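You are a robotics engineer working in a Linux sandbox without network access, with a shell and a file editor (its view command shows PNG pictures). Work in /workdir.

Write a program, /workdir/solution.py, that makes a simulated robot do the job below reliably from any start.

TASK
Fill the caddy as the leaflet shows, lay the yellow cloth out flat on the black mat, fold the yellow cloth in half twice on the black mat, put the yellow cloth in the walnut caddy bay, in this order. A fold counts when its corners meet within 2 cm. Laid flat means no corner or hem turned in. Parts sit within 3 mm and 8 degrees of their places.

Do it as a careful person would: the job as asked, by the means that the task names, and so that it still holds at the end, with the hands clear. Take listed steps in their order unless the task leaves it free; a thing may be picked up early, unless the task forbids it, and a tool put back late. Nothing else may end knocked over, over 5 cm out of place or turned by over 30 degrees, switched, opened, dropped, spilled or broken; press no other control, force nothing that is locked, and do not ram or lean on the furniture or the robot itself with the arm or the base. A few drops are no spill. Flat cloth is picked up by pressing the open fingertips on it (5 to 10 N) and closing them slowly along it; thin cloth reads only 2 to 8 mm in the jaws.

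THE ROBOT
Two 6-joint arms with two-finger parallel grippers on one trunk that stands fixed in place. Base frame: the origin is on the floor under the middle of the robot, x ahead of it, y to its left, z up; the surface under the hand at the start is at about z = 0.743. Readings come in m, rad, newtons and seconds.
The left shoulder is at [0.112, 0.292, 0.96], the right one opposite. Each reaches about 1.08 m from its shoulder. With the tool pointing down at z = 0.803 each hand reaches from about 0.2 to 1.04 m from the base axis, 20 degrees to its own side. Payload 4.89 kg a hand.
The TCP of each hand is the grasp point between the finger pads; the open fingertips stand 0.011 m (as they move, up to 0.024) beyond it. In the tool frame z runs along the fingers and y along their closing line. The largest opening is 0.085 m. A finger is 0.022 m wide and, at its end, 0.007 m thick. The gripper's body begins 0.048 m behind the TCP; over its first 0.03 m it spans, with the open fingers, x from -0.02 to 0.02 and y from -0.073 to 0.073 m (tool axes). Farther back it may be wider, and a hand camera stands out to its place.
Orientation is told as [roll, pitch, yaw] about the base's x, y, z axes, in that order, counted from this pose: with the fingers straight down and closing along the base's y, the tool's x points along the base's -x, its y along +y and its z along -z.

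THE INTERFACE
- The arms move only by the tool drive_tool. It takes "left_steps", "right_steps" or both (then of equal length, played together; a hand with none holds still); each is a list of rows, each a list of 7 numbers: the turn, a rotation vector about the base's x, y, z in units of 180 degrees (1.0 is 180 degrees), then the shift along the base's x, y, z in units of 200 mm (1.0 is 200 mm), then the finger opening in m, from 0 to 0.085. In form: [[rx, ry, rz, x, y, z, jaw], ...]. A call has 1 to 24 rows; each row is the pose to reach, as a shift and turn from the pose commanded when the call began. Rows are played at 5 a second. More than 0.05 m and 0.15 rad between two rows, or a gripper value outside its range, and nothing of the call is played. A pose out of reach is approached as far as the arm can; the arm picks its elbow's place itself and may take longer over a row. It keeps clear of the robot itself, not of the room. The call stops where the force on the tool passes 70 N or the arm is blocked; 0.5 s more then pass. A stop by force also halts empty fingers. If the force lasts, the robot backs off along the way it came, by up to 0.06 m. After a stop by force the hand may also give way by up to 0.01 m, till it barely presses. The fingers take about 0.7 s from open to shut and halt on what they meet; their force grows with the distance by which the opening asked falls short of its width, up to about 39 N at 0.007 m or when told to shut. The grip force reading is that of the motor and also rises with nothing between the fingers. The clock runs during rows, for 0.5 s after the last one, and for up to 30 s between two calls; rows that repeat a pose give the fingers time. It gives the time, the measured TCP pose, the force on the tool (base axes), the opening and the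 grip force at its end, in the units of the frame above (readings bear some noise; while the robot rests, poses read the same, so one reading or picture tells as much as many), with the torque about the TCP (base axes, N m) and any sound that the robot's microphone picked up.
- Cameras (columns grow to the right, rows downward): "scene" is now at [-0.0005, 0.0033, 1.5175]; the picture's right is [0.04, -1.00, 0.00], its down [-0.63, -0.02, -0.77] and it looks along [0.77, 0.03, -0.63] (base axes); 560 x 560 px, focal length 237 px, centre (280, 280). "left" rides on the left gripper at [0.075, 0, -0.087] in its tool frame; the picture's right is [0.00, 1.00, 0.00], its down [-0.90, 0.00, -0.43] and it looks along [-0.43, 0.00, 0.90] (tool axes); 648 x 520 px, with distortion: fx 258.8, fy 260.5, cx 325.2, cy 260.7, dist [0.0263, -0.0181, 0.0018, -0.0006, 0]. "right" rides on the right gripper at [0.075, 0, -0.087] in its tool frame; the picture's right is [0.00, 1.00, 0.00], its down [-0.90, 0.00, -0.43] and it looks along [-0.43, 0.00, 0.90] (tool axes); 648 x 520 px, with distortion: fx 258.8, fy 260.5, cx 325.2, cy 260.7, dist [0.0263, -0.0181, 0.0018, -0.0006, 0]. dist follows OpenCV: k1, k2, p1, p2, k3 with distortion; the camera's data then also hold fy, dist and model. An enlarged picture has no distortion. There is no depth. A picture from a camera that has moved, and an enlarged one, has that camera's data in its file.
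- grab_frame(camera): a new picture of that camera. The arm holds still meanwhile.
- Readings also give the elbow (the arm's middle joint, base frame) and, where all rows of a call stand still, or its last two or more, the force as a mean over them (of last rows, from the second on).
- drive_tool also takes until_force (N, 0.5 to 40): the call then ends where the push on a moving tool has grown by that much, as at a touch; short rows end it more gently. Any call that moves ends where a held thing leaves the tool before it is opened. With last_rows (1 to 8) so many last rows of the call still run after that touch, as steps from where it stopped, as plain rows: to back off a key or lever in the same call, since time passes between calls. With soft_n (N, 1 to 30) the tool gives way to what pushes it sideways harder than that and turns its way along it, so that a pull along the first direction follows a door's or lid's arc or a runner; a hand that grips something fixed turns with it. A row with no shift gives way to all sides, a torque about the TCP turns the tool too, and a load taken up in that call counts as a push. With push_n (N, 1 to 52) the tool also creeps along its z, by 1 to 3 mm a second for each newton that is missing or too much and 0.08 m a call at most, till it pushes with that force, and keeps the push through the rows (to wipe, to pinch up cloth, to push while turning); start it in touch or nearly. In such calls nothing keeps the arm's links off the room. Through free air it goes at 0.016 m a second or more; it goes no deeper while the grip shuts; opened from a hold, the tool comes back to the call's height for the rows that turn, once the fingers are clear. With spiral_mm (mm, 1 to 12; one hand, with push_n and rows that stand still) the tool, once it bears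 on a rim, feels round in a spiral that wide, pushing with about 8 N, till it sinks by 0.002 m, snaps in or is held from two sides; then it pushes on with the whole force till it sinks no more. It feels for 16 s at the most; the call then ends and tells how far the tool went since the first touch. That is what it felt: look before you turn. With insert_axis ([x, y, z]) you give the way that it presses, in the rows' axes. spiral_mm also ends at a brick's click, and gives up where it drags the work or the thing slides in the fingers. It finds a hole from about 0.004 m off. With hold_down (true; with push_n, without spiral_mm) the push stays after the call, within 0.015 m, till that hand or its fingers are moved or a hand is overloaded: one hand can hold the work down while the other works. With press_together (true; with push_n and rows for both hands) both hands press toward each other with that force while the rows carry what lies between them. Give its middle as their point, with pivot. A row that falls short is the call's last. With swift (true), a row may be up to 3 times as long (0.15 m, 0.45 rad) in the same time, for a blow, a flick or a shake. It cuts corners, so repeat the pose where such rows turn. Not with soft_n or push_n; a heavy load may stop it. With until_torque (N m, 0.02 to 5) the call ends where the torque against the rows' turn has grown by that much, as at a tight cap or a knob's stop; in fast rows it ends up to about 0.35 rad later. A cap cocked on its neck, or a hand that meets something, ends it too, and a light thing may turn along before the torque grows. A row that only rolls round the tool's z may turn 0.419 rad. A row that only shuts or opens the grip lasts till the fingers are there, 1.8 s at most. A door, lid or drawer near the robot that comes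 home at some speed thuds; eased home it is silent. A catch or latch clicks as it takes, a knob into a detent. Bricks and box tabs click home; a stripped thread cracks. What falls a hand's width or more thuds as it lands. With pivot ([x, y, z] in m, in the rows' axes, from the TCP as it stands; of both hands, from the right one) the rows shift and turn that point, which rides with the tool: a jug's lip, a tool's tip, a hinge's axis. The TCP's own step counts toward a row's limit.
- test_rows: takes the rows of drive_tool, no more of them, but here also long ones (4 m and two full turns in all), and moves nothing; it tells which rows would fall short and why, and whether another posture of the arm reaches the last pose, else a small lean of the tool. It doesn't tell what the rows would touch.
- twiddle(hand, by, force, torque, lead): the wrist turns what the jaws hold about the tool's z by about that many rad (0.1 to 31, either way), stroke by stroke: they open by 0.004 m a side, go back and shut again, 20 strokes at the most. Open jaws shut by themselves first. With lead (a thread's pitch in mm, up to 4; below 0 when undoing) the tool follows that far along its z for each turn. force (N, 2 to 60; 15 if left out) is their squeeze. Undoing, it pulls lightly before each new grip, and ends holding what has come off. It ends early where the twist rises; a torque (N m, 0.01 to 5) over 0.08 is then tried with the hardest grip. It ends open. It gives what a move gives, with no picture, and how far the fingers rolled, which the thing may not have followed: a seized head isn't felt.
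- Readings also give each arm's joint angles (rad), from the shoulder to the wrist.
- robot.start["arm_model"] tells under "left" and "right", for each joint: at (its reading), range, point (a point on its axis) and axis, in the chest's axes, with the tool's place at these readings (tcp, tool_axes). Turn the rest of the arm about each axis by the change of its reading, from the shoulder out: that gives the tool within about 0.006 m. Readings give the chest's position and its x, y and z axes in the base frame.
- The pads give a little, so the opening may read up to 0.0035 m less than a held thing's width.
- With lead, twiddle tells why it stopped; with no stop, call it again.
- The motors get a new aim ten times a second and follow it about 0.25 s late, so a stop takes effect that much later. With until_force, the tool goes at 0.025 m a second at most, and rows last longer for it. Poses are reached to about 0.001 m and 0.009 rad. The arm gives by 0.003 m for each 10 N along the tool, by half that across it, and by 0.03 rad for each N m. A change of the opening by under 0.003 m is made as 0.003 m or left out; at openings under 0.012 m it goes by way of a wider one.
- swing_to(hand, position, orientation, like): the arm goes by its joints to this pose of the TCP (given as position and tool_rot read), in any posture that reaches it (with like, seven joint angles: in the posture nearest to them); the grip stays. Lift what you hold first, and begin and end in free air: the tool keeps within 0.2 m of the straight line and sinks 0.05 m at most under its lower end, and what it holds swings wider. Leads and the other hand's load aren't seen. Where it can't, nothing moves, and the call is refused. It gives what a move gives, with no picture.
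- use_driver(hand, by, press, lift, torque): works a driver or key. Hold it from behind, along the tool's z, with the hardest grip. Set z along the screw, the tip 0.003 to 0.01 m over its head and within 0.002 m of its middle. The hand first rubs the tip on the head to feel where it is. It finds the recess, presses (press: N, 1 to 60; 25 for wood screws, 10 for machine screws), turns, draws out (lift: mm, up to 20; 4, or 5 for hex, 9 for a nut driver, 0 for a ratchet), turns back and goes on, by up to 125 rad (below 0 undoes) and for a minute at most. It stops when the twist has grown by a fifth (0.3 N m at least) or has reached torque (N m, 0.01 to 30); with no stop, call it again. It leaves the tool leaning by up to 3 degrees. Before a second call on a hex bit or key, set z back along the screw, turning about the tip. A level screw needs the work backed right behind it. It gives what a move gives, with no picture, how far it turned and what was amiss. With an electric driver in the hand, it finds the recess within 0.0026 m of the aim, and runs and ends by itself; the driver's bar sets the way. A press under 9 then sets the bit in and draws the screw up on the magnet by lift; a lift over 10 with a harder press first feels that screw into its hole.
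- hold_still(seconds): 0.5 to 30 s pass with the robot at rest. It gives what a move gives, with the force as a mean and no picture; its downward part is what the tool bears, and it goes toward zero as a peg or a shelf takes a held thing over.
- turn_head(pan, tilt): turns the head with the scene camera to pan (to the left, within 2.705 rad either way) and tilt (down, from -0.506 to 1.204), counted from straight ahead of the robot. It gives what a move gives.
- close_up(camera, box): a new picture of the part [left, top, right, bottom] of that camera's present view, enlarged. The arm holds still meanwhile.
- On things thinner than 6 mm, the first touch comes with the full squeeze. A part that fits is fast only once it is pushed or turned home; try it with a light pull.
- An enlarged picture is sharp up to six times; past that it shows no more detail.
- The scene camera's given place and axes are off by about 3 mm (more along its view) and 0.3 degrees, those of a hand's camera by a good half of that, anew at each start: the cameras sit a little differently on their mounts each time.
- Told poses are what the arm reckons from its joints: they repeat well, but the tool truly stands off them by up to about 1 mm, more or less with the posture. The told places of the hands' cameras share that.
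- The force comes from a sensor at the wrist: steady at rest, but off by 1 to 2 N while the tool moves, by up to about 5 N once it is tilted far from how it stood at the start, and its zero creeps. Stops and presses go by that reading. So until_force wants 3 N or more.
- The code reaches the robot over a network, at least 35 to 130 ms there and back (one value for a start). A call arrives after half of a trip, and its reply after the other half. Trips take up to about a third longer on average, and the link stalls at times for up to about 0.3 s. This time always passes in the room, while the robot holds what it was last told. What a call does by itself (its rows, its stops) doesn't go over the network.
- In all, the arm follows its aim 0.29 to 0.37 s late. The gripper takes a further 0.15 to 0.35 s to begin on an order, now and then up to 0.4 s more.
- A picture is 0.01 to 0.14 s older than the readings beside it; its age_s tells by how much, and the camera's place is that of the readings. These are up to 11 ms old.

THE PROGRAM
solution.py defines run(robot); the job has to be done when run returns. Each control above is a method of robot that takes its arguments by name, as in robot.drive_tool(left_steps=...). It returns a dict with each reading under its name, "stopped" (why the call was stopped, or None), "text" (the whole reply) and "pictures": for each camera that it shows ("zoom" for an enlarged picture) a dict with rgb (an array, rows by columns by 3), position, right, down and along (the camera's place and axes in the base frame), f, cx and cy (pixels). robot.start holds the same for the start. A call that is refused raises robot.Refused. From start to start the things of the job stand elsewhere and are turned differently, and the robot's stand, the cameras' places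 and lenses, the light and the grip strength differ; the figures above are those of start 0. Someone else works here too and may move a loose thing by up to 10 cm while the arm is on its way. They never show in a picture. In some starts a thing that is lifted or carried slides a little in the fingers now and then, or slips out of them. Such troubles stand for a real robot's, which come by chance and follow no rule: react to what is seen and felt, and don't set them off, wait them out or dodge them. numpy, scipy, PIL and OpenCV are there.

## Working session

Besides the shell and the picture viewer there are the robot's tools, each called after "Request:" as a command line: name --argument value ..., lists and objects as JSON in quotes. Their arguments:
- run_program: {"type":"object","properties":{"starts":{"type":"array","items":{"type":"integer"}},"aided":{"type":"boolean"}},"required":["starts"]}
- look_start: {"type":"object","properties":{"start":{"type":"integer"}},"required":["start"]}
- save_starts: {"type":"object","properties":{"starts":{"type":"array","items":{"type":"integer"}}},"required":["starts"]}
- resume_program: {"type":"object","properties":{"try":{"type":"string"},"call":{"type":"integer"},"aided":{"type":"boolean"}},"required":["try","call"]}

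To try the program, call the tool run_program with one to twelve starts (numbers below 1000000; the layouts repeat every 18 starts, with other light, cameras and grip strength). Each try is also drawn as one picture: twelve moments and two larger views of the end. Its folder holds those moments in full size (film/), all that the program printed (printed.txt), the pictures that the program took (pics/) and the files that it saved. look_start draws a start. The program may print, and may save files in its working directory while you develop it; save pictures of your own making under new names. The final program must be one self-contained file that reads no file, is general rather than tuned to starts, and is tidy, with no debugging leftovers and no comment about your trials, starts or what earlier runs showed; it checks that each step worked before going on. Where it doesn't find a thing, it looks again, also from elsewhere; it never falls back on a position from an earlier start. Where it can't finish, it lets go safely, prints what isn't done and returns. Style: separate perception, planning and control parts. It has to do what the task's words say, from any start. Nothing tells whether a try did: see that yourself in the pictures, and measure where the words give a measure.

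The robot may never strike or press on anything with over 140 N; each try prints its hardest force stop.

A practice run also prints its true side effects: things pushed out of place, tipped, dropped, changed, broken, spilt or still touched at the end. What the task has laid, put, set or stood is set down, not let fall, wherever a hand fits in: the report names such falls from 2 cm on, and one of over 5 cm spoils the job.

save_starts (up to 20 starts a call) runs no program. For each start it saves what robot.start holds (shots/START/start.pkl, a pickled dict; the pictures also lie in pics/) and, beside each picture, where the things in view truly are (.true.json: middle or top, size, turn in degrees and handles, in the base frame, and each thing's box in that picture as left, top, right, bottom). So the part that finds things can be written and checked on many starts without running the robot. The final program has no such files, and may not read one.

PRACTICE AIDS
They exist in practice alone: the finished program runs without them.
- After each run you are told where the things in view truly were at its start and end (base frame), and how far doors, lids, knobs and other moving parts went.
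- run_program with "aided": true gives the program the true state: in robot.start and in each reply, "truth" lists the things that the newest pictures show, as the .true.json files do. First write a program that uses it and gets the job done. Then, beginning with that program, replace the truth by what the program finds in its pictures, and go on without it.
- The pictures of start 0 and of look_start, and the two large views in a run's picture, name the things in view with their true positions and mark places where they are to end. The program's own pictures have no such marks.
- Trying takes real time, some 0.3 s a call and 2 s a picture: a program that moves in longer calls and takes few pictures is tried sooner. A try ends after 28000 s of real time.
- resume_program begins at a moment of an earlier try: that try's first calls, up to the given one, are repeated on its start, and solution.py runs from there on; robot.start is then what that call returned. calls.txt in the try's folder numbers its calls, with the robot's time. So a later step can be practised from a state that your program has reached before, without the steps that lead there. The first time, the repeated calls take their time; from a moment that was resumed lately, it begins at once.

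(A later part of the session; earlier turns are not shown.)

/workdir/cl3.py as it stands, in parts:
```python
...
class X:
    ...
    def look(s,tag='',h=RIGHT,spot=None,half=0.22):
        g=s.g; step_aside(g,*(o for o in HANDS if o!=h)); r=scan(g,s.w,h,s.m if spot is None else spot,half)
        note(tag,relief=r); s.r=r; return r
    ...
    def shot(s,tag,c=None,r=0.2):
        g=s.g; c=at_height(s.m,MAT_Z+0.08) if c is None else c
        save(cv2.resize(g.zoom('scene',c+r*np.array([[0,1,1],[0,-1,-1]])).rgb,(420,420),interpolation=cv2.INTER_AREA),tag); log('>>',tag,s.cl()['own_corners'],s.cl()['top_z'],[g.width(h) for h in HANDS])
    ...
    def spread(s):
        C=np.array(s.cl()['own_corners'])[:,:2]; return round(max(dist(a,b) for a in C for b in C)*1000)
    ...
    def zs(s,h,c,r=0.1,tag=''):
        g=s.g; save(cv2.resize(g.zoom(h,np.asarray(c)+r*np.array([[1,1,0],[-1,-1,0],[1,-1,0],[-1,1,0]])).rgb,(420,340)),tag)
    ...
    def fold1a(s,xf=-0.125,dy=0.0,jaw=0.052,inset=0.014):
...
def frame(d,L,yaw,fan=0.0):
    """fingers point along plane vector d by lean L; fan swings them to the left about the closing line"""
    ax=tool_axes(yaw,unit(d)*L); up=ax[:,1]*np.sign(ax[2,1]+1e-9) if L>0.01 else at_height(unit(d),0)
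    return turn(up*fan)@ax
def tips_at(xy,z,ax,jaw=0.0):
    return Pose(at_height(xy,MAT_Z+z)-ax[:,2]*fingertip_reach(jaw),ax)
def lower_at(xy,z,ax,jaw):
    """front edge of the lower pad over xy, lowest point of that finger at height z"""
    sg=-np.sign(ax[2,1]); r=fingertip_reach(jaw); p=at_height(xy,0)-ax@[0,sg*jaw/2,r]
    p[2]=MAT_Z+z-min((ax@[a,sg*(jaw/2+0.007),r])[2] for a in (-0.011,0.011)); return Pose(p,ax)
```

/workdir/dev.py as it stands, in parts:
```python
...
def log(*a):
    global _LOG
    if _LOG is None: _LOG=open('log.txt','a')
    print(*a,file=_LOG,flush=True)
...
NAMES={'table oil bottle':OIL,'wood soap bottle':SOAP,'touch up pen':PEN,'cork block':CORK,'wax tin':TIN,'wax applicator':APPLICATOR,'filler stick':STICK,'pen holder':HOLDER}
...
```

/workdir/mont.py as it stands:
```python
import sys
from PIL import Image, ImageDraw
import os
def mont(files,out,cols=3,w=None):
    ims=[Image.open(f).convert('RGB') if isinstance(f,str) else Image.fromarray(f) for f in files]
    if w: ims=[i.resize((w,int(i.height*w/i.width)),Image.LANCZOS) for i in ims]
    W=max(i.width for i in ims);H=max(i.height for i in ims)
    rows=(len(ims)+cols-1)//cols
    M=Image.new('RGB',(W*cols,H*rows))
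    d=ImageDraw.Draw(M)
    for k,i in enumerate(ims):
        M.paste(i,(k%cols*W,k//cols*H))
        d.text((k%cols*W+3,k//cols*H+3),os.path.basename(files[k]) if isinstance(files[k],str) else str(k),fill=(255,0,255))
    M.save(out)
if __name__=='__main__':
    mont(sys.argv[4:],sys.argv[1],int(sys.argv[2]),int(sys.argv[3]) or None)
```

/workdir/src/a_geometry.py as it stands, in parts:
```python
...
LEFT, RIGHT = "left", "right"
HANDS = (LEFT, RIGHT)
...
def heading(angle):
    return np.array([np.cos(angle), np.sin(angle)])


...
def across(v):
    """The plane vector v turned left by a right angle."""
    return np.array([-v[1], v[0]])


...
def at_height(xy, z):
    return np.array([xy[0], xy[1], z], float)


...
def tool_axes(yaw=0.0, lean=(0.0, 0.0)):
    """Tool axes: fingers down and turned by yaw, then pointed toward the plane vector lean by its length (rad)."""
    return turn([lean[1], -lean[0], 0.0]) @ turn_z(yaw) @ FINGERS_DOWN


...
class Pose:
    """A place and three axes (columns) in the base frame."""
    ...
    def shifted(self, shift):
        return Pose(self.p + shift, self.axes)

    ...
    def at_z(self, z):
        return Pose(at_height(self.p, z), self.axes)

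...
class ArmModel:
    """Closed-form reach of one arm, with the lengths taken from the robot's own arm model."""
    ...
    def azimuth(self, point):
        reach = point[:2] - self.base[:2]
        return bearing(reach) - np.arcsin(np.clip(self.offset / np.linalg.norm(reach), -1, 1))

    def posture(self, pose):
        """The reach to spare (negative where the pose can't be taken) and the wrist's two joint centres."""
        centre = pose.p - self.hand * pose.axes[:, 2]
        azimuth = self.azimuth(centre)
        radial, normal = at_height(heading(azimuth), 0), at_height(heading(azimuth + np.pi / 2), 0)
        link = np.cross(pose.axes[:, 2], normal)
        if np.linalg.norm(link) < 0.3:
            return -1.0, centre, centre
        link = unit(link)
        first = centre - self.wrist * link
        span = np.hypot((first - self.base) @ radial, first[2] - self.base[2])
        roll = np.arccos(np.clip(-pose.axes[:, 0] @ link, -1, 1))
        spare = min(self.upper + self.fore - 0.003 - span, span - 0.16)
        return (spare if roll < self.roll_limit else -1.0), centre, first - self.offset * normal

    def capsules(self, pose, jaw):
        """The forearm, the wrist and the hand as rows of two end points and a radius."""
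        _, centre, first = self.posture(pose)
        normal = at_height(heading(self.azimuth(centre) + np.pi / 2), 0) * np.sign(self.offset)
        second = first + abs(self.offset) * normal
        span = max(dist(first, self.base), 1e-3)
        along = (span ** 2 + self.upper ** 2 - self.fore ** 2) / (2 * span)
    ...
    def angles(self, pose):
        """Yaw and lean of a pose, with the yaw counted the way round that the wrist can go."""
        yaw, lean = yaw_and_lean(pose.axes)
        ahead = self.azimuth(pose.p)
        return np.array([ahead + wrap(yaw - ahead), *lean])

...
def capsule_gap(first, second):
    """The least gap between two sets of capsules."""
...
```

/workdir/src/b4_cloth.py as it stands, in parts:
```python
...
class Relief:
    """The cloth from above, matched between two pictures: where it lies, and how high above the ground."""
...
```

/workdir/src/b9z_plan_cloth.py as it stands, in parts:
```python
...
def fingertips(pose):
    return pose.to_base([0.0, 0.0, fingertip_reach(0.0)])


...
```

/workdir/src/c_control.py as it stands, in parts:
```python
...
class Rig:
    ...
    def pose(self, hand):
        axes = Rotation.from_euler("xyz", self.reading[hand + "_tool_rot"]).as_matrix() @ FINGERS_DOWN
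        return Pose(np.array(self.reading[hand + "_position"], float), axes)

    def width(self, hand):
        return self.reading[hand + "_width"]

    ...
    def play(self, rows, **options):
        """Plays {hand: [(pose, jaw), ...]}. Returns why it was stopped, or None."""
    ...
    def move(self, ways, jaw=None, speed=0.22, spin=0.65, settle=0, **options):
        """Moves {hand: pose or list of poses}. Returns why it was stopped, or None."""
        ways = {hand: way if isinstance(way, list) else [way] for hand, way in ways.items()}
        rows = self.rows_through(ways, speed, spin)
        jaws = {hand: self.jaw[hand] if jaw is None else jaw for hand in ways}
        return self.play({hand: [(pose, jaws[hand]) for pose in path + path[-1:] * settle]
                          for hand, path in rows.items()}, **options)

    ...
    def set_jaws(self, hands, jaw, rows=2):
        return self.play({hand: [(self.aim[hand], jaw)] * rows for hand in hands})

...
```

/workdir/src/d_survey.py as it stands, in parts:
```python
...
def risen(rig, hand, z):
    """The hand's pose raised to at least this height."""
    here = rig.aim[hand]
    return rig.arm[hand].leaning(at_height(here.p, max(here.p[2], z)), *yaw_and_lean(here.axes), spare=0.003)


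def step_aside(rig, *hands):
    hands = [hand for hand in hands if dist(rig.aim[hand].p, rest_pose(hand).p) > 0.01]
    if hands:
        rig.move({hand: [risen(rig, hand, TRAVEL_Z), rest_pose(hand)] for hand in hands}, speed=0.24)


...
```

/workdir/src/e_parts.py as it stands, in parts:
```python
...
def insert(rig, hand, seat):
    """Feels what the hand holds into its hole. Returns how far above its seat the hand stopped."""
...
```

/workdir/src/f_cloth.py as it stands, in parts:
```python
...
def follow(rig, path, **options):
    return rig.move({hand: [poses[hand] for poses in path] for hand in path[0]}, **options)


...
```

```bash
cd /workdir; cat src/b4_cloth.py src/b9z_plan_cloth.py
```

```text
# =============================================================================
# Perception: the cloth
# =============================================================================

def cloth_mask(view):
    """Where a picture shows the yellow cloth."""
    red, blue, _ = colours(view)
    mask = ((blue < -0.42) & (red > 0.03) & (red < 0.1 - 0.28 * blue) & (red < 0.33)).astype(np.uint8)
    return cv2.morphologyEx(mask, cv2.MORPH_CLOSE, np.ones((5, 5), np.uint8))


def weave(view):
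    """The cloth's fine mottle at even contrast, the part of the picture where it counts, and the cloth's mask."""
    mask = cloth_mask(view) * (1 if view.hidden is None else 1 - view.hidden)
    inner = cv2.erode(mask, np.ones((5, 5), np.uint8)).astype(np.float32)

    def blur(image, sigma):
        return cv2.GaussianBlur(image * inner, (0, 0), sigma) / (cv2.GaussianBlur(inner, (0, 0), sigma) + 1e-4)

    light = view.shades[..., :2].mean(2)
    mottle = blur(light, 0.7) - blur(light, 2.5)
    return np.dstack([inner * mottle / np.sqrt(blur(mottle ** 2, 3.0) + 1e-5), inner, mask.astype(np.float32)])


def largest_patch(mask):
    count, labels, stats, _ = cv2.connectedComponentsWithStats(mask.astype(np.uint8))
    return labels == (1 + np.argmax(stats[1:, cv2.CC_STAT_AREA]) if count > 1 else -1)


def disc(radius):
    return cv2.getStructuringElement(cv2.MORPH_ELLIPSE, (2 * radius + 1,) * 2)


class Relief:
    """The cloth from above, matched between two pictures: where it lies, and how high above the ground."""

    def __init__(self, views, bench, centre, half):
        self.views, self.grid = views, Grid.around(centre, half, 0.0015)
        feet = self.grid.points(0.0)
        self.ground = ground_z(bench, feet[..., :2])
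        levels = TABLE_Z + np.concatenate([np.arange(-0.001, 0.02, 0.001), np.arange(0.02, 0.075, 0.0018)])
        weaves = [weave(view) for view in views]
        scores = np.array([self._match(weaves, z) for z in levels])
        sure = scores.max(0) > 0.45
        self.mask = largest_patch(ndimage.binary_fill_holes(cv2.morphologyEx(
            cv2.morphologyEx(sure.astype(np.uint8), cv2.MORPH_OPEN, disc(1)), cv2.MORPH_CLOSE, disc(4))))
        nearest = ndimage.distance_transform_edt(~sure, return_distances=False, return_indices=True)
        top = ndimage.median_filter(levels[scores.argmax(0)][tuple(nearest)], 5)
        self.height = np.where(self.mask, top - self.ground, 0.0).astype(np.float32)
        self.doubtful = self.mask & ~sure
        self.seen = np.all([view.shows(view.project(self.grid.points(MAT_Z)), 3) for view in views], axis=0)
        contours, _ = cv2.findContours(self.mask.astype(np.uint8), cv2.RETR_EXTERNAL, cv2.CHAIN_APPROX_NONE)
        self.outline = even_loop(self.grid.to_xy(contours[0][:, 0]), 0.002) if contours else np.zeros((0, 2))

    def _match(self, weaves, z):
        coarse = Grid(self.grid.low, self.grid.low + self.grid.step * (np.array(self.grid.shape) + 8), self.grid.step * 8)
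        cells = np.float32(np.indices(self.grid.shape)[::-1].transpose(1, 2, 0) / 8)
        first, second = (sample(image, cv2.remap(np.float32(view.project(coarse.points(z))), cells, None, cv2.INTER_LINEAR))
                         for view, image in zip(self.views, weaves))
        both = first[..., 1] * second[..., 1]
        sums = cv2.GaussianBlur(np.dstack([first[..., 0] * second[..., 0], first[..., 0] ** 2 * both, second[..., 0] ** 2 * both]),
                                (0, 0), 3.0)
        likeness = sums[..., 0] / np.sqrt(sums[..., 1] * sums[..., 2] + 0.001)
        return np.where(np.minimum(first[..., 2], second[..., 2]) > 0.5, likeness, -1.0).astype(np.float32)

    @property
    def area(self):
        return float(self.mask.sum()) * self.grid.step ** 2

    @property
    def middle(self):
        return self.grid.to_xy(ndimage.center_of_mass(self.mask)[::-1])

    def at(self, image, xy):
        return sample(image.astype(np.float32), self.grid.to_pixels(xy))

    def heights(self, xy):
        """The cloth's heights at those of these places that it covers."""
        inside = self.at(self.mask, xy) > 0.99
        return self.at(self.height, xy)[inside] if inside.any() else np.zeros(1)


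def even_loop(points, step):
    """A closed line, smoothed and marked at even steps, running counterclockwise."""
    points = ndimage.gaussian_filter1d(points, 1.2, axis=0, mode="wrap")
    points = points if cv2.contourArea(np.float32(points), oriented=True) > 0 else points[::-1]
    loop = np.vstack([points, points[:1]])
    marks = np.concatenate([[0.0], np.cumsum(np.linalg.norm(np.diff(loop, axis=0), axis=1))])
    return np.column_stack([np.interp(np.arange(0, marks[-1], step), marks, column) for column in loop.T])


@dataclass
class Corner:
    """A point that sticks out of the cloth's outline, its two edges, and how unlike a free flat corner it is."""
    tip: np.ndarray
    edges: np.ndarray
    angle: float
    height: float
    flaw: float

    @property
    def inward(self):
        return unit(self.edges.sum(0))


def find_corners(relief):
    """The corners of the cloth's outline, the cleanest first."""
    outline, reach = relief.outline, 22
    if len(outline) < 4 * reach:
        return []
    sharpness = sum(np.sum((np.roll(outline, k, 0) + np.roll(outline, -k, 0) - 2 * outline) * inward_normals(outline), 1) / k
                    for k in (5, 10, 18))
    corners = []
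    for index in np.flatnonzero((sharpness == ndimage.maximum_filter1d(sharpness, 21, mode="wrap")) & (sharpness > 0.003)):
        tip = outline[index]
        sides = [outline[(index + way * np.arange(3, reach)) % len(outline)] for way in (1, -1)]
        edges = np.array([unit(side[-6:].mean(0) - side[:3].mean(0)) for side in sides])
        crooked = max(np.abs((side - side.mean(0)) @ across(edge)).max() for side, edge in zip(sides, edges))
        angle = (bearing(edges[1]) - bearing(edges[0])) % (2 * np.pi)
        steps = np.arange(0.003, 0.045, 0.003)
        wedge = tip + np.array([a * edges[0] + b * edges[1] for a in steps for b in steps if a + b < 0.055])
        if angle > 2.6 or relief.at(relief.seen, tip + np.array([heading(a) * 0.012 for a in range(6)])).min() < 0.5:
            continue
        heights = relief.heights(wedge)
        height = float(np.percentile(heights, 80))
        blunt = max(np.abs((tip - side.mean(0)) @ across(edge)) for side, edge in zip(sides, edges))
        flaw = abs(angle - np.pi / 2) / 0.4 + crooked / 0.004 + blunt / 0.006 + max(0.0, height - 0.003) / 0.006
        corners.append(Corner(tip, edges, float(angle), height, float(flaw)))
    return sorted(corners, key=lambda corner: corner.flaw)


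def inward_normals(outline):
    tangents = np.roll(outline, -4, 0) - np.roll(outline, 4, 0)
    return tangents[:, ::-1] * (-1, 1) / np.maximum(np.linalg.norm(tangents, axis=1, keepdims=True), 1e-9)


# =============================================================================
# Planning: pinching and carrying the cloth
# =============================================================================

PINCH_JAW = 0.042
FINGER_WIDTH, FINGER_THICKNESS = 0.022, 0.007


@dataclass
class Pinch:
    """Where to pinch the cloth up: the jaws close along closing, and the corner's diagonal runs along inward."""
    spot: np.ndarray
    closing: np.ndarray
    inward: np.ndarray
    ground: float
    top: float
    flaw: float
    jaw: float = PINCH_JAW


def footprints(spot, closing, jaw, margin):
    """Points under each of the two fingertips."""
    offsets = [[side * depth * closing + width * across(closing)
                for depth in (jaw / 2, jaw / 2 + FINGER_THICKNESS + margin)
                for width in (-FINGER_WIDTH / 2 - margin, 0.0, FINGER_WIDTH / 2 + margin)] for side in (-1, 1)]
    return np.asarray(spot)[..., None, None, :] + np.array(offsets)


def pinches_at(corner, relief, jaw=PINCH_JAW):
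    """Pinches across either edge of a corner or along its diagonal, as near its tip as both fingertips are on cloth."""
    spots = Grid.around(corner.tip, 0.06, 0.0015).points(0.0)[..., :2].reshape(-1, 2)
    pinches = []
    for closing, penalty in ((across(corner.edges[0]), 0.0), (-across(corner.edges[1]), 0.0), (corner.inward, 1.0)):
        covered = relief.at(relief.mask, footprints(spots, closing, jaw, 0.0015)).min((1, 2)) > 0.5
        if covered.any():
            depth = np.where(covered, np.linalg.norm(spots - corner.tip - closing * jaw / 2, axis=1), np.inf)
            spot = spots[np.argmin(depth)]
            under = footprints(spot, closing, jaw, 0.0)
            heights, grounds = relief.at(relief.height, under), relief.at(relief.ground, under)
            flaw = penalty + depth.min() / 0.02 + heights.mean(1).max() / 0.015 + np.ptp(grounds) / 0.002
            pinches.append(Pinch(spot, closing, corner.inward, grounds.max(), heights.max(), corner.flaw + flaw, jaw))
    return pinches


def fingertip_pose(arm, spot, z, yaw, jaw):
    """The pose with both fingertips down at a spot, leaning about the closing line as far as the reach asks."""
    side = heading(yaw) * np.sign(heading(yaw) @ heading(arm.azimuth(at_height(spot, z))))
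    for lean in np.arange(0.0, 0.65, 0.05):
        axes = tool_axes(yaw, side * lean)
        pose = Pose(at_height(spot, z + FINGER_WIDTH / 2 * np.sin(lean)) - axes[:, 2] * fingertip_reach(jaw), axes)
        if arm.spare(pose) > 0.004 and arm.spare(pose.raised(0.04)) > 0.002:
            return pose
    return None


@dataclass
class Hold:
    """A hand's hold on the cloth: its pose at the pinch, and its yaw less the bearing of the corner's diagonal."""
    hand: str
    pinch: Pinch
    pose: Pose
    twist: float
    cost: float


def holds_for(hand, arm, pinches, obstacles):
    """The ways in which a hand can make these pinches, the best first."""
    found = []
    for pinch, side in itertools.product(pinches, (-1, 1)):
        yaw = bearing(pinch.closing) + side * np.pi / 2
        pose = fingertip_pose(arm, pinch.spot, pinch.ground, yaw, pinch.jaw)
        if pose is not None and room(arm, hand_body(pinch.jaw), pose, obstacles) > 0.004:
            twist = yaw - bearing(pinch.inward)
            camera_inward = max(0.0, OUTWARD[hand] * np.sin(twist - OUTWARD[hand] * np.pi / 2))
            found.append(Hold(hand, pinch, pose, twist, pinch.flaw + 3 * strain(arm, pose) + 0.5 * camera_inward))
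    return sorted(found, key=lambda hold: hold.cost)


def trailing(hand, way, spread=np.pi / 4):
    """The bearing of a held corner's diagonal while the cloth is laid toward way (+1: ahead, -1: back) by both hands."""
    return bearing([-way * np.cos(spread), -OUTWARD[hand] * np.sin(spread)])


def pair_poses(arms, centre, line, span, z, yaws):
    """Both hands a span apart with their fingertips at height z; line is the bearing from the right to the left one."""
    poses = {}
    for hand in HANDS:
        tips = at_height(np.asarray(centre[:2]) + heading(line) * OUTWARD[hand] * span / 2, z)
        poses[hand] = over_fingertips(arms[hand], tips, yaws[hand])
    return poses


def over_fingertips(arm, tips, yaw, lean=(0.0, 0.0)):
    """The pose with the shut fingertips at this point, leaning away from the shoulder no more than the reach asks."""
    outward = heading(arm.azimuth(tips))
    frames = (tool_axes(yaw, lean + outward * extra) for extra in np.arange(0.0, 1.2, 0.04))
    poses = [Pose(tips - axes[:, 2] * fingertip_reach(0.0), axes) for axes in frames]
    return next((pose for pose in poses if arm.spare(pose) > 0.006), max(poses, key=arm.spare))


def fingertips(pose):
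    return pose.to_base([0.0, 0.0, fingertip_reach(0.0)])


def raising_path(arms, poses, centre, z):
    """Brings two hands from these poses up and side by side, without pulling the cloth between them."""
    left, right = (fingertips(poses[hand])[:2] for hand in HANDS)
    line, span = bearing(left - right), dist(left, right)
    yaws = {hand: arms[hand].angles(poses[hand])[0] for hand in HANDS}
    swing = wrap(np.pi / 2 - line)
    return [pair_poses(arms, (left + right) / 2 * (1 - share) + centre[:2] * share, line + swing * share, span - 0.003,
                       MAT_Z + 0.06 + (z - MAT_Z - 0.06) * height, {hand: yaws[hand] + swing * share for hand in HANDS})
            for share, height in ((0.0, 0.0), (0.15, 0.35), (0.4, 0.65), (0.7, 0.9), (1.0, 1.0))]


def path_is_clear(arms, path, obstacles):
    """Whether both hands can follow a path of pose pairs, clear of the things and each other, and without unwinding."""
    for before, poses in zip(path[:1] + path, path):
        if capsule_gap(*(arms[hand].capsules(poses[hand], 0.0) for hand in HANDS)) < ARM_GAP + 0.004:
            return False
        for hand, arm in arms.items():
            unwinds = abs(arm.angles(poses[hand])[0] - arm.angles(before[hand])[0]) > np.pi
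            if unwinds or room(arm, hand_body(0.0), poses[hand], obstacles) < 0.004:
                return False
    return True


def plan_pair(arms, options, mat, obstacles):
    """The best two holds for laying the cloth, among {hand: [Hold]}, and the way in which to lay it; or None."""
    plans = []
    for left, right, way in itertools.product(options[LEFT], options[RIGHT], (-1, 1)):
        line = fingertips(left.pose)[:2] - fingertips(right.pose)[:2]
        swing = wrap(np.pi / 2 - bearing(line))
        if np.linalg.norm(line) < 0.1 or abs(swing) > 1.9:
            continue
        turns = [wrap(trailing(hold.hand, way) + hold.twist - yaw_and_lean(hold.pose.axes)[0] - swing) for hold in (left, right)]
        cost = left.cost + right.cost + 0.8 * abs(swing) + 1.2 * np.abs(turns).sum() + 60 * max(0.0, np.linalg.norm(line) - 0.27)
        plans.append((cost, {LEFT: left, RIGHT: right}, way))
    for cost, holds, way in sorted(plans, key=lambda plan: plan[0])[:60]:
        poses = {hand: hold.pose for hand, hold in holds.items()}
        if capsule_gap(*(arms[hand].capsules(poses[hand], PINCH_JAW) for hand in HANDS)) < ARM_GAP + 0.004:
            continue
        turned = pair_poses(arms, mat.p, np.pi / 2, 0.24, HANG_Z, {h: trailing(h, way) + holds[h].twist for h in HANDS})
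        if path_is_clear(arms, [poses, *raising_path(arms, poses, mat.p, HANG_Z), turned], obstacles):
            return cost, holds, way
    return None


HANG_Z = MAT_Z + CLOTH_SIDE - 0.01
```

```bash
cd /workdir; cat src/d_survey.py src/f_cloth.py; cat lg.sh vn.sh; cat runs/023_start3/calls.txt | tail -5; ls runs | tail -50 | tr '\n' ' '
```

```text
# =============================================================================
# The job, first stage: finding the fixed things and calibrating the cameras
# =============================================================================

TRAVEL_Z = 0.92


class Unfinished(Exception):
    """A step could not be done."""


@dataclass
class Bench:
    """The level poses of the things that stay where they are."""
    mat: Pose
    caddy: Pose
    leaflet: Pose


def rest_pose(hand):
    """A pose beside the work, out of the scene camera's way."""
    return Pose(np.array([0.48, 0.5 * OUTWARD[hand], 1.06]), tool_axes())


def risen(rig, hand, z):
    """The hand's pose raised to at least this height."""
    here = rig.aim[hand]
    return rig.arm[hand].leaning(at_height(here.p, max(here.p[2], z)), *yaw_and_lean(here.axes), spare=0.003)


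def step_aside(rig, *hands):
    hands = [hand for hand in hands if dist(rig.aim[hand].p, rest_pose(hand).p) > 0.01]
    if hands:
        rig.move({hand: [risen(rig, hand, TRAVEL_Z), rest_pose(hand)] for hand in hands}, speed=0.24)


def balance_on_mat(view, mat):
    """The gains that make the mat grey in this picture."""
    pixels = view.project(mat.to_base(Grid.around((0, 0), MAT_SIDE / 2 - 0.02, 0.01).points(MAT_Z)))
    return grey_gain(sample(view.rgb.astype(np.float32), pixels[view.shows(pixels)]))


def find_bench(rig):
    """Finds mat, caddy and leaflet with the scene camera, turning the head if one of them is not seen."""
    pan, tilt = rig.reading["head pan, tilt"]
    for glance in (None, (0.0, 0.8), (0.3, 0.7), (-0.3, 0.7), (0.0, 1.0), (pan, tilt)):
        if glance:
            rig.turn_head(*glance)
        view = rig.zoom("scene", corners_of((0.8, 0.0), (0.9, 1.0), TABLE_Z))
        mat = find_mat(view)
        if mat is None:
            continue
        view.gain = rig.gains["scene"] = balance_on_mat(view, mat)
        caddy, leaflet = find_caddy(view), find_leaflet(view, mat)
        if caddy is not None and leaflet is not None:
            return Bench(mat, caddy, leaflet)
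    raise Unfinished("the mat, the caddy or the leaflet was not found")


def calibrate(rig, bench):
    """Looks at the caddy's holes and the mat's edges from all round, and fits the cameras' mounts to that."""
    holes = bench.caddy.to_base([0.06, 0.0, CADDY_Z + 0.11])
    corner = bench.mat.to_base([-0.06, 0.06, MAT_Z + 0.25])
    whole_caddy = bench.caddy.to_base(corners_of((0, 0), CADDY_SIZE, CADDY_Z))
    whole_mat = bench.mat.to_base(corners_of((0, 0), (MAT_SIDE, MAT_SIDE), MAT_Z))
    scene = rig.zoom("scene", np.vstack([whole_caddy, whole_mat]), margin=6)
    views = {"mat": [scene], "caddy": [scene]}
    for yaw in (-2.2, -0.9, 0.0, 0.9, 2.2):
        rig.move({RIGHT: rig.arm[RIGHT].leaning(holes, yaw), LEFT: rig.arm[LEFT].leaning(corner, yaw - 0.4)}, settle=2)
        views["caddy"].append(rig.zoom(RIGHT, whole_caddy, margin=10))
        views["mat"].append(rig.zoom(LEFT, whole_mat, margin=10))
    rig.move({RIGHT: rig.arm[RIGHT].leaning(bench.mat.to_base([-0.04, -0.1, MAT_Z + 0.28]), 0.0),
              LEFT: rest_pose(LEFT)}, settle=2)
    both = rig.zoom(RIGHT, np.vstack([whole_caddy, whole_mat]))
    sightings = [(view, "mat", *mat_outline(bench.mat, view.pose.p)) for view in views["mat"] + [both]]
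    sightings += [(view, "caddy", *caddy_outline(HOLES)) for view in views["caddy"] + [both]]
    poses, rig.errors, shares = adjust(sightings, *first_fit(sightings, {"mat": bench.mat, "caddy": bench.caddy}))
    bench.mat, bench.caddy = poses["mat"], poses["caddy"]
    rig.gains[LEFT] = balance_on_mat(views["mat"][3], bench.mat)
    rig.gains[RIGHT] = balance_on_mat(both, bench.mat)
    return shares


def set_up(rig):
    """Finds the fixed things, with the cameras calibrated on them."""
    for _ in range(3):
        step_aside(rig, *HANDS)
        rig.errors = {}
        bench = find_bench(rig)
        shares = calibrate(rig, bench)
        note('calibrated', shares=np.round(shares, 2))
        if np.median(shares) > 0.8:
            step_aside(rig, *HANDS)
            behind = bench.mat.to_base(corners_of((0.3, -0.03), (0.4, 0.8), TABLE_Z))
            bench.leaflet = find_leaflet(rig.zoom("scene", behind), bench.mat) or bench.leaflet
            note('bench', mat=bench.mat.p, caddy=bench.caddy.p, leaflet=bench.leaflet.p, yaw=np.degrees(bearing(bench.leaflet.axes[:, 0])))
            return bench
    raise Unfinished("the cameras could not be calibrated on the mat and the caddy")


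# =============================================================================
# The job, third stage: laying the cloth out flat
# =============================================================================

def gaze(rig, hand, spot, lean, distance):
    """The pose from which a hand's camera looks past its fingers at a spot on the mat."""
    axes = tool_axes(-OUTWARD[hand] * np.pi / 2, lean)
    eye = at_height(spot, MAT_Z) - distance * axes @ unit([-0.12, 0.0, 1.0])
    return Pose(eye - axes @ rig.mount[hand].p, axes)


def scan(rig, world, hand, spot, half=0.24, distance=0.46):
    """The relief of the cloth round a spot, from two pictures of a free hand's camera."""
    arm = rig.arm[hand]
    outward = heading(arm.azimuth(at_height(spot, MAT_Z)))
    for extra in np.arange(0.0, 0.9, 0.04):
        poses = [gaze(rig, hand, spot, outward * extra + (side * 0.13, 0.0), distance) for side in (1, -1)]
        if arm.reaches(*poses) and all(rig.gap({hand: (pose, MAX_JAW)}) > 0.03 for pose in poses):
            break
    views = []
    for pose in sorted(poses, key=lambda pose: dist(pose.p, rig.aim[hand].p)):
        rig.move({hand: [risen(rig, hand, TRAVEL_Z), pose]}, jaw=MAX_JAW, speed=0.24, spin=0.72, settle=2)
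        views.append(rig.zoom(hand, corners_of(spot[:2], (1.7 * half, 1.7 * half), MAT_Z)))
    return Relief(views, world.bench, spot, half)


def locate_cloth(rig, world):
    """The middle of the cloth as the scene camera sees it."""
    step_aside(rig, *HANDS)
    table = world.bench.mat.to_base(corners_of((0.1, 0.0), (0.7, 1.25), TABLE_Z))
    view = rig.zoom("scene", table)
    patch = largest_patch(cloth_mask(view) & silhouette(view, level_pose(0, 0, 0), [table], grow=15))
    if patch.sum() < 150:
        raise Unfinished("the cloth was not found")
    return view.on_plane(np.argwhere(patch)[:, ::-1], MAT_Z + 0.01).mean(0)[:2]


def has_cloth(rig, hand):
    return rig.width(hand) > 0.0007


def pinch_up(rig, holds):
    """Presses the open fingertips on the cloth and closes them along it. Returns whether all these hands got it."""
    for hold in holds:
        hand, jaw = hold.hand, hold.pinch.jaw
        over = rig.arm[hand].leaning(at_height(hold.pose.p, TRAVEL_Z - 0.03), *yaw_and_lean(hold.pose.axes), spare=0.003)
        if rig.move({hand: [risen(rig, hand, TRAVEL_Z - 0.03), over, hold.pose.raised(hold.pinch.top + 0.012)]}, jaw=jaw):
            return False
    for hold in holds:
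        hand, jaw = hold.hand, hold.pinch.jaw
        rig.move({hand: hold.pose.raised(-0.01)}, speed=0.025, until_force=4)
        rig.play({hand: [(rig.aim[hand], opening) for opening in (jaw, jaw, *np.linspace(jaw, 0, 7)[1:], 0, 0)]}, push_n=7)
        note('pinch', hand=hand, w=rig.width(hand), dz=round((rig.pose(hand).p[2] - hold.pose.p[2]) * 1000, 1), flaw=round(hold.pinch.flaw, 1))
    rig.move({hold.hand: rig.aim[hold.hand].raised(0.03) for hold in holds}, speed=0.1)
    return all(has_cloth(rig, hold.hand) for hold in holds)


def release(rig, *hands):
    """Lets the cloth go and lifts these hands clear."""
    rig.set_jaws(hands, PINCH_JAW, rows=3)
    rig.move({hand: risen(rig, hand, rig.aim[hand].p[2] + 0.07) for hand in hands}, speed=0.15)


def follow(rig, path, **options):
    return rig.move({hand: [poses[hand] for poses in path] for hand in path[0]}, **options)


def drag_out(rig, world, hold):
    """Lets the cloth hang from one hand and draws it out over the mat, toward that hand's side."""
    hand, mat, arm = hold.hand, world.bench.mat, rig.arm[hold.hand]
    tail, head = (mat.to_base([x, y * OUTWARD[hand], 0.0])[:2] for x, y in ((0.05, -0.15), (-0.1, 0.2)))
    yaw = bearing(tail - head) + hold.twist
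    start = over_fingertips(arm, at_height(fingertips(rig.aim[hand]), MAT_Z + 0.3), yaw_and_lean(rig.aim[hand].axes)[0])
    path = [over_fingertips(arm, at_height(tail + share * (head - tail), MAT_Z + z), yaw)
            for share, z in ((0.0, 0.42), (0.05, 0.38), (0.55, 0.19), (1.0, 0.07))]
    step_aside(rig, *(other for other in HANDS if other != hand))
    rig.move({hand: [start, path[0]]}, speed=0.22, settle=2)
    rig.move({hand: path[1:]}, speed=0.16)
    return tail + 0.3 * (head - tail)


def stretch(rig):
    """Draws the hands apart till the cloth between them is taut. Returns their span."""
    line = unit(rig.aim[LEFT].p - rig.aim[RIGHT].p) * (1, 1, 0)
    room_left = (CLOTH_SIDE * 1.42 - hands_span(rig)) / 2
    rig.move({hand: rig.aim[hand].shifted(line * OUTWARD[hand] * room_left) for hand in HANDS}, speed=0.025, until_force=3.5)
    return hands_span(rig)


def hands_span(rig):
    return dist(*(fingertips(rig.pose(hand)) for hand in HANDS))


def lay(rig, world, holds, way):
    """Lifts the cloth by two holds, stretches it and draws it down over the mat. Returns the span held."""
    mat, arms = world.bench.mat, rig.arm
    follow(rig, raising_path(arms, rig.aim, mat.p, HANG_Z), speed=0.2)
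    span = stretch(rig) if all(has_cloth(rig, hand) for hand in HANDS) else hands_span(rig)
    spread = np.pi / 4 if span < CLOTH_SIDE else 1.2
    yaws = {hand: trailing(hand, way, spread) + holds[hand].twist for hand in HANDS}

    def poses(x, z):
        return pair_poses(arms, mat.to_base([way * x, max(0.0, span / 2 - 0.16), 0.0]), np.pi / 2, span, MAT_Z + z, yaws)

    span -= 0.015
    follow(rig, [poses(0.0, HANG_Z - MAT_Z)])
    if all(has_cloth(rig, hand) for hand in HANDS):
        span = stretch(rig) - 0.004
    note('stretched', span=span, w=[rig.width(h) for h in HANDS], way=way, look=rig)
    follow(rig, [poses(-0.17, 0.29)], speed=0.15, settle=2)
    follow(rig, [poses(x, z) for x, z in ((-0.15, 0.26), (-0.02, 0.13), (0.075, 0.04), (0.1, 0.025), (0.102, 0.01))], speed=0.12)
    return span


def spread_out(rig, world):
    mat, obstacles = world.bench.mat, world.obstacles()
    anchor, spot = None, locate_cloth(rig, world)
    for _ in range(10):
        free = [hand for hand in HANDS if anchor is None or hand != anchor.hand]
        viewer = min(free, key=lambda hand: dist(rig.arm[hand].base[:2], spot))
        step_aside(rig, *(hand for hand in free if hand != viewer))
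        relief = scan(rig, world, viewer, spot)
        corners = find_corners(relief)
        if anchor is not None:
            corners = [corner for corner in corners if dist(corner.tip, rig.aim[anchor.hand].p[:2]) > 0.15]
        pinches = [pinch for corner in corners[:5] for pinch in pinches_at(corner, relief)]
        options = {hand: holds_for(hand, rig.arm[hand], pinches, obstacles) for hand in free}
        if anchor is not None:
            options[anchor.hand] = [replace(anchor, pose=rig.aim[anchor.hand], cost=0.0)]
        good = {hand: [hold for hold in found if hold.pinch.flaw < 5.0 or anchor] for hand, found in options.items()}
        plan = plan_pair(rig.arm, good, mat, obstacles) if anchor is None or anchor.pinch.flaw < 5.0 else None
        chosen = [hold for hand, hold in plan[1].items() if hand in free] if plan else sorted(
            (hold for hand in free for hold in options[hand] if rig.gap({hand: (hold.pose, PINCH_JAW)}) > 0.015), key=lambda h: h.cost)[:1]
        note('relief', relief=relief, corners=corners, pinches=[hold.pinch for hold in chosen], cost=plan and plan[0])
        if anchor is None and relief.area > 0.9 * CLOTH_SIDE ** 2:
            return
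        step_aside(rig, *(hand for hand in free if hand not in [hold.hand for hold in chosen]))
        if not chosen or not pinch_up(rig, chosen):
            release(rig, *free)
            continue
        if plan:
            span = lay(rig, world, plan[1], plan[2])
            keep = span > CLOTH_SIDE and min(plan[1].values(), key=lambda hold: hold.pinch.flaw)
            anchor, spot = keep or None, mat.p[:2]
            release(rig, *(hand for hand in HANDS if not keep or hand != keep.hand))
        else:
            if anchor is not None:
                release(rig, anchor.hand)
            anchor = chosen[0]
            spot = drag_out(rig, world, anchor)
#!/bin/bash
# lg.sh rundir : compact event log
grep -E '>>|STOP' runs/$1/log.txt | sed -E "s/np.float64\(([-0-9.e]{1,6})[-0-9e]*\)/\1/g; s/'//g; s/true-est/d/g; s/hand: //; s/name: //; s/^>> //; s/ real [0-9.]+//; s/ +/ /g" | cut -c1-${2:-170}
#!/bin/bash
# vn.sh cols width [runprefix] : v*.png of all starts of the newest (or given) run
p=${3:-$(ls -d /workdir/runs/*/ | tail -1 | sed 's/.*runs\/\([0-9]*\)_.*/\1/')}
python3 /workdir/mont.py /workdir/pics/m.png $1 $2 $(for d in $(ls -dv /workdir/runs/${p}_*/); do ls $d/${4:-v*}.png; done)
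212 427.4 s drive_tool
213 430.1 s drive_tool
214 430.1 s close_up
215 432.1 s drive_tool
216 432.2 s close_up
007_start5 007_start7 008_start5 009_start5 010_start4 010_start7 010_start8 010_start9 011_start0 011_start1 011_start6 011_start9 012_start0 012_start22 012_start6 012_start9 013_start0 013_start13 013_start22 013_start35 013_start6 013_start9 014_start5 015_start12 016_start5 017_start5 018_start5 019_start0 019_start17 019_start3 019_start9 020_start3 021_start3 022_start3 023_start3 024_start3 025_start3 026_start3 027_start3 028_start3 029_start3 030_start3 031_start3 032_start3 033_start3 034_start3 035_start3 036_start3 037_start3 038_start3 
```

View /workdir/start0/pics/000_scene.png

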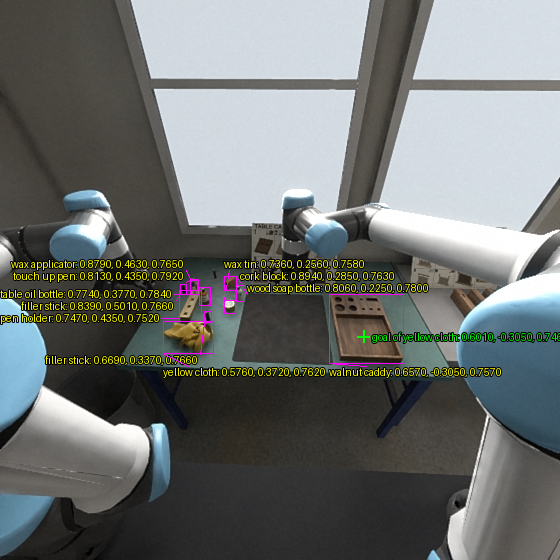

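```bash
cd /workdir; python3 - <<'E'
import re
s=open('src/a_geometry.py').read()
s=s.replace('''        roll = np.arccos(np.clip(-pose.axes[:, 0] @ link, -1, 1))
        spare = min(self.upper + self.fore - 0.003 - span, span - 0.16)
        return (spare if roll < self.roll_limit else -1.0), centre, first - self.offset * normal
''','''        spare = min(self.upper + self.fore - 0.003 - span, span - 0.16)
        return (spare if abs(self.roll(pose)) < self.roll_limit else -1.0), centre, first - self.offset * normal

    def roll(self, pose):
        """The angle of the last joint, counted like a yaw."""
        normal = at_height(heading(self.azimuth(pose.p - self.hand * pose.axes[:, 2]) + np.pi / 2), 0)
        link = np.cross(pose.axes[:, 2], normal)
        return float(np.arctan2(-pose.axes[:, 1] @ link, -pose.axes[:, 0] @ link))
''')
s=s.replace('''        ahead = self.azimuth(pose.p)
        return np.array([ahead''','''        ahead = self.azimuth(pose.p - self.hand * pose.axes[:, 2]) + self.roll(pose)
        return np.array([ahead''')
open('src/a_geometry.py','w').write(s)
E
ls runs/028_start3/*.pkl; sed -n '225,240p' runs/028_start3/calls.txt | tr '\n' ';'; cat > t_x.py <<'E'
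from cl3 import *
st=pickle.load(open('shots/3/start.pkl','rb')); A={h:ArmModel(st['arm_model'][h],np.array(st['chest position'])) for h in HANDS}
for y in (0,1,-1,2.5): 
    p=Pose(np.array([0.6,0.1,0.8]),tool_axes(y,(0.2,-0.5))); print(y,A[LEFT].roll(p),A[LEFT].angles(p), A[LEFT].hand,A[LEFT].wrist,A[LEFT].offset)
for f in sorted(glob.glob('runs/028_start3/n*.pkl')):
    v,c,h,b,cl=pickle.load(open(f,'rb')); r=Relief(v,b,c,h); print(f,b.mat.p,cl['own_corners'],cl['top_z'])
    if 'fold1' in f:
      for y in (0.12,0.09,0.05,0,-0.1):
        xs=np.arange(-0.145,-0.08,0.003); P=np.array([b.mat.p[:2]+(x,y) for x in xs]); print(y,(r.at(r.height,P)*1000).round().astype(int))
E
python3 t_x.py; python3 -c "
import pickle,json,glob
for s in range(18):
    T=json.load(open(glob.glob(f'shots/{s}/pics/*scene*.true.json')[0])); T=T if isinstance(T,list) else T.get('things',T)
    d={t['name']:t for t in T}; c=d['walnut caddy']['centre']; print(s,round(c[0]+.005,3),round(c[1]+.32,3),end=' | ')
"
```

```text
runs/028_start3/n000_fold1.pkl
runs/028_start3/n001_staggered.pkl
225 448.3 s close_up;226 450.7 s drive_tool;227 454.8 s drive_tool;228 456.5 s drive_tool;229 458.6 s drive_tool;230 462.4 s drive_tool;231 465.1 s drive_tool;232 465.2 s close_up;233 467.1 s drive_tool;234 467.1 s close_up;235 471.7 s drive_tool;236 474.8 s drive_tool;237 476.1 s drive_tool;238 479.8 s drive_tool;239 482.6 s drive_tool;240 482.6 s close_up;0 0.2077373933750261 [ 0.   0.2 -0.5] 0.24199936 0.1000612154560915 -0.13409602531648204
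1 1.2077373933750262 [ 1.   0.2 -0.5] 0.24199936 0.1000612154560915 -0.13409602531648204
-1 -0.7922626066249739 [-1.   0.2 -0.5] 0.24199936 0.1000612154560915 -0.13409602531648204
2.5 2.707737393375026 [ 2.5  0.2 -0.5] 0.24199936 0.1000612154560915 -0.13409602531648204
runs/028_start3/n000_fold1.pkl [0.6611 0.0147 0.    ] [[0.684, 0.164, 0.744], [0.683, -0.13, 0.747], [0.683, -0.132, 0.748], [0.684, 0.166, 0.744]] 0.75
0.12 [0 0 0 0 0 0 0 2 3 3 3 4 5 5 4 4 4 4 4 4 4 4]
0.09 [0 0 0 0 0 0 0 2 2 3 3 4 4 4 4 4 4 3 3 3 3 3]
0.05 [ 0  0  0  0  0  0  0  0 10 10 10  9  9  8  8  8  8  7  6  5  4  4]
0 [0 0 0 0 0 0 0 0 0 5 8 8 8 8 7 7 7 6 5 5 5 4]
-0.1 [0 0 0 0 0 0 0 4 5 5 5 6 6 6 6 6 6 6 5 5 4 4]
runs/028_start3/n001_staggered.pkl [0.6611 0.0147 0.    ] [[0.684, 0.164, 0.744], [0.683, -0.129, 0.748], [0.675, -0.131, 0.746], [0.68, 0.165, 0.745]] 0.753
0 0.662 0.015 | Traceback (most recent call last):
  File "<string>", line 5, in <module>
    d={t['name']:t for t in T}; c=d['walnut caddy']['centre']; print(s,round(c[0]+.005,3),round(c[1]+.32,3),end=' | ')
                                  ~^^^^^^^^^^^^^^^^
KeyError: 'walnut caddy'
```

```bash
cd /workdir; cat >> cl3.py <<'E'
def roll_frame(L,yaw): return tool_axes(yaw,(L,0))
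def stick_away(x):
    g=x.g; step_aside(g,RIGHT); g.look('scene'); T=SPY[0].truth
    for t in T:
        if t['name'] in NAMES and t['name']!='pen holder' and t['centre'][1]<x.m[1]+0.33 and t['centre'][0]<x.m[0]+0.06:
            log('>> away',t['name'],t['centre'])
            if t['name']!='filler stick': continue
            p=np.array(t['centre'])+(0,0,0.012); a=Pose(p,tool_axes(0)); b=Pose(np.array([x.m[0]-0.17,0.57,p[2]+0.001]),tool_axes(0))
            g.move({LEFT:[risen(g,LEFT,0.9),a.at_z(0.9),a]},jaw=0.045); g.set_jaws([LEFT],0,4)
            g.move({LEFT:[a.at_z(0.9),b.at_z(0.9),b]}); g.set_jaws([LEFT],0.045,4); g.move({LEFT:b.at_z(0.9)})
def shut_to(g,h,p1,steps=(0.25,0.5,0.75,1,1,1)):
    p0=g.aim[h]; j=g.jaw[h]; g.play({h:[(Pose(p0.p+(p1.p-p0.p)*t,p1.axes),j*(1-t)) for t in steps]})
E
cat > solution.py <<'E'
import sys,os
sys.path.insert(0,'/workdir')
from cl3 import *
def run(robot):
    x=X(robot); g=x.g; m=x.m; n=np.array([1.0,0]); e=across(n); H=np.pi/2
    stick_away(x); x.fold1a(xf=-0.15,dy=0.02); log('>> MARK',SPY[0].n)
    tl,tr=(fingertips(g.aim[h])[:2] for h in HANDS)
    mv=lambda *a,**k:(lambda r:r and log('>> STOP',r))(g.move(*a,**k))
    g.set_jaws([RIGHT],0.02,3)
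    FA=frame(n,0.8,H,0.3); F0=frame(n,0.8,H); d=0.06; ja=0.03
    mv({RIGHT:[g.aim[RIGHT].shifted(np.array([-0.04,0,0.008]))],LEFT:[tips_at(tl+n*0.002,0.03,frame(n,0.8,-H,-0.3))]},speed=0.1)
    a=tl-e*d; g.jaw[RIGHT]=ja
    mv({RIGHT:[lower_at(a-n*0.045,0.004,FA,ja)]},speed=0.15,settle=1); cc=at_height(a,MAT_Z+0.02); x.zs(RIGHT,cc,0.05,'ready')
    mv({RIGHT:[lower_at(a+n*0.004,0.001,FA,ja)]},speed=0.06,settle=1); x.zs(RIGHT,cc,0.05,'in')
    g.set_jaws([LEFT],0.02,3)
    c=tl+n*0.132+e*0.017; L=0.9; jb=0.04; FB=frame(-e,L,0); enter=c-n*0.078
    mv({LEFT:g.aim[LEFT].shifted(-g.aim[LEFT].axes[:,2]*0.045)},speed=0.1)
    g.jaw[LEFT]=jb
    mv({LEFT:[g.aim[LEFT].shifted(np.array([0,0.06,0.05])),lower_at(enter+e*0.06,0.03,FB,jb)]})
    a=tl-e*0.012
    mv({RIGHT:[lower_at(a+n*0.004,0.001,F0,ja)]},speed=0.06,settle=1); cc=at_height(a,MAT_Z+0.02); x.zs(RIGHT,cc,0.05,'slid')
    shut_to(g,RIGHT,tips_at(a+n*0.004,0.012,F0)); x.zs(RIGHT,cc,0.05,'shut'); log('>> w',g.width(RIGHT))
    mv({LEFT:[lower_at(enter+e*0.035,0.002,FB,jb)],RIGHT:[tips_at(a+n*0.015,0.05,F0)]},speed=0.08,settle=1)
    cc=at_height(c-n*0.07-e*0.01,MAT_Z+0.02); x.zs(LEFT,cc,0.06,'ready'); x.shot('ready',cc,0.12)
    mv({LEFT:lower_at(enter-e*0.022,0.001,FB,jb)},speed=0.06,settle=1); x.zs(LEFT,cc,0.06,'in'); log('>> gap',g.gap({}))
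    b=c-n*0.017-e*0.02
    mv({LEFT:lower_at(b,0.001,FB,jb)},speed=0.05,settle=1); cc=at_height(b,MAT_Z+0.02); x.zs(LEFT,cc,0.05,'traced')
    shut_to(g,LEFT,tips_at(b,0.011,FB)); x.zs(LEFT,cc,0.05,'shut'); x.shot('shut',cc,0.12); log('>> MARK',SPY[0].n)
    ym=(tl[1]+tr[1])/2; ra=a[1]-ym; rb=b[1]-ym
    def at(th):
        s,co=np.sin(th),np.cos(th)
        return {RIGHT:tips_at((a[0]+0.004,ym+ra*co),0.014+ra*s*0.85,roll_frame(0.8+0.45*s,H-th)),LEFT:tips_at((b[0],ym+rb*co),0.014+rb*s*0.85,frame(-e,max(1e-3,L*(1-th/1.9)),0))}
    cc=at_height((a[0]+0.06,ym),MAT_Z+0.05)
    for ths in ((0.25,0.5,0.75,1.0),(1.25,1.5,1.75,2.0),(2.25,2.5,2.75),(2.95,np.pi)):
        log('>> turn',follow(g,[at(t) for t in ths],speed=0.08,settle=1),g.gap({})); x.shot('turn',cc,0.16)
    x.zs(LEFT,fingertips(g.aim[LEFT]),0.05,'end')
    g.set_jaws(HANDS,0.022,3)
    mv({RIGHT:[g.aim[RIGHT].shifted(np.array([-0.04,0,0.008]))],LEFT:[g.aim[LEFT].shifted(np.array([0,-0.045,0]))]},speed=0.06)
    mv({h:risen(g,h,0.87) for h in HANDS}); x.look('fold2'); log('>> spread',x.spread(),x.cl())
E
cat > t_x.py <<'E'
from cl3 import *
st=pickle.load(open('shots/3/start.pkl','rb')); A={h:ArmModel(st['arm_model'][h],np.array(st['chest position'])) for h in HANDS}
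n=np.array([1.0,0]); e=across(n); H=np.pi/2
for mx,my in ((0.66,0.015),(0.812,-0.035),(0.812,0.065),(0.6,0.065)):
  tl=np.array([mx-0.13,my+0.15]); a=tl-e*0.012; c=tl+n*0.132+e*0.017; enter=c-n*0.078; b=c-n*0.017-e*0.02;L=0.9
  gap=lambda R:(round(capsule_gap(*(A[h].capsules(*R[h]) for h in HANDS)),3),[round(A[h].spare(R[h][0]),3) for h in HANDS])
  F0=frame(n,0.8,H)
  for yaw in (0,np.pi):
    FB=frame(-e,L,yaw); print(mx,my,yaw,[gap({LEFT:(lower_at(enter+e*k,0.001,FB,0.04),0.04),RIGHT:(tips_at(a+n*0.015,0.05,F0),0)}) for k in (0.035,-0.022)])
  ym=my+0.02; ra=a[1]-ym; rb=b[1]-ym
  def at(th):
        s,co=np.sin(th),np.cos(th)
        return {RIGHT:(tips_at((a[0]+0.004,ym+ra*co),0.014+ra*s*0.85,roll_frame(0.8+0.45*s,H-th)),0),LEFT:(tips_at((b[0],ym+rb*co),0.014+rb*s*0.85,frame(-e,max(1e-3,L*(1-th/1.9)),0)),0)}
  print([gap(at(t)) for t in np.linspace(0,np.pi,7)])
E
python3 t_x.py | sed 's/np.float64//g'
```

```text
0.66 0.015 0 [(0.033, [(0.251), (0.267)]), (0.014, [(0.252), (0.267)])]
0.66 0.015 3.141592653589793 [(0.033, [(0.251), (0.267)]), (0.014, [(0.252), (0.267)])]
[(0.07, [(0.313), (0.269)]), (0.08, [(0.325), (0.284)]), (0.086, [(0.289), (0.313)]), (0.088, [(0.226), (0.296)]), (0.082, [(0.17), (0.242)]), (0.05, [(0.15), (0.201)]), (0.017, [(0.146), (0.194)])]
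0.812 -0.035 0 [(0.033, [(0.248), (0.216)]), (0.014, [(0.241), (0.216)])]
0.812 -0.035 3.141592653589793 [(0.033, [(0.248), (0.216)]), (0.014, [-1.0, (0.216)])]
[(0.07, [(0.182), (0.22)]), (0.08, [(0.168), (0.237)]), (0.086, [(0.13), (0.265)]), (0.088, [(0.071), (0.304)]), (0.082, [(0.019), (0.307)]), (0.05, [(-0.001), (0.279)]), (0.017, [(-0.005), (0.281)])]
0.812 0.065 0 [(0.033, [(0.245), (0.139)]), (0.014, [(0.249), (0.139)])]
0.812 0.065 3.141592653589793 [(0.033, [(0.245), (0.139)]), (0.014, [(0.249), (0.139)])]
[(0.07, [(0.187), (0.142)]), (0.08, [(0.183), (0.16)]), (0.086, [(0.157), (0.188)]), (0.088, [(0.113), (0.23)]), (0.082, [(0.071), (0.278)]), (0.05, [(0.055), (0.312)]), (0.017, [(0.052), (0.314)])]
0.6 0.065 0 [(0.033, [(0.196), (0.249)]), (0.014, [(0.189), (0.249)])]
0.6 0.065 3.141592653589793 [(0.033, [(0.196), (0.249)]), (0.014, [(0.189), (0.249)])]
[(0.07, [(0.252), (0.25)]), (0.08, [(0.258), (0.265)]), (0.086, [(0.294), (0.295)]), (0.088, [(0.301), (0.312)]), (0.082, [(0.247), (0.254)]), (0.05, [(0.228), (0.207)]), (0.017, [(0.225), (0.195)])]
```

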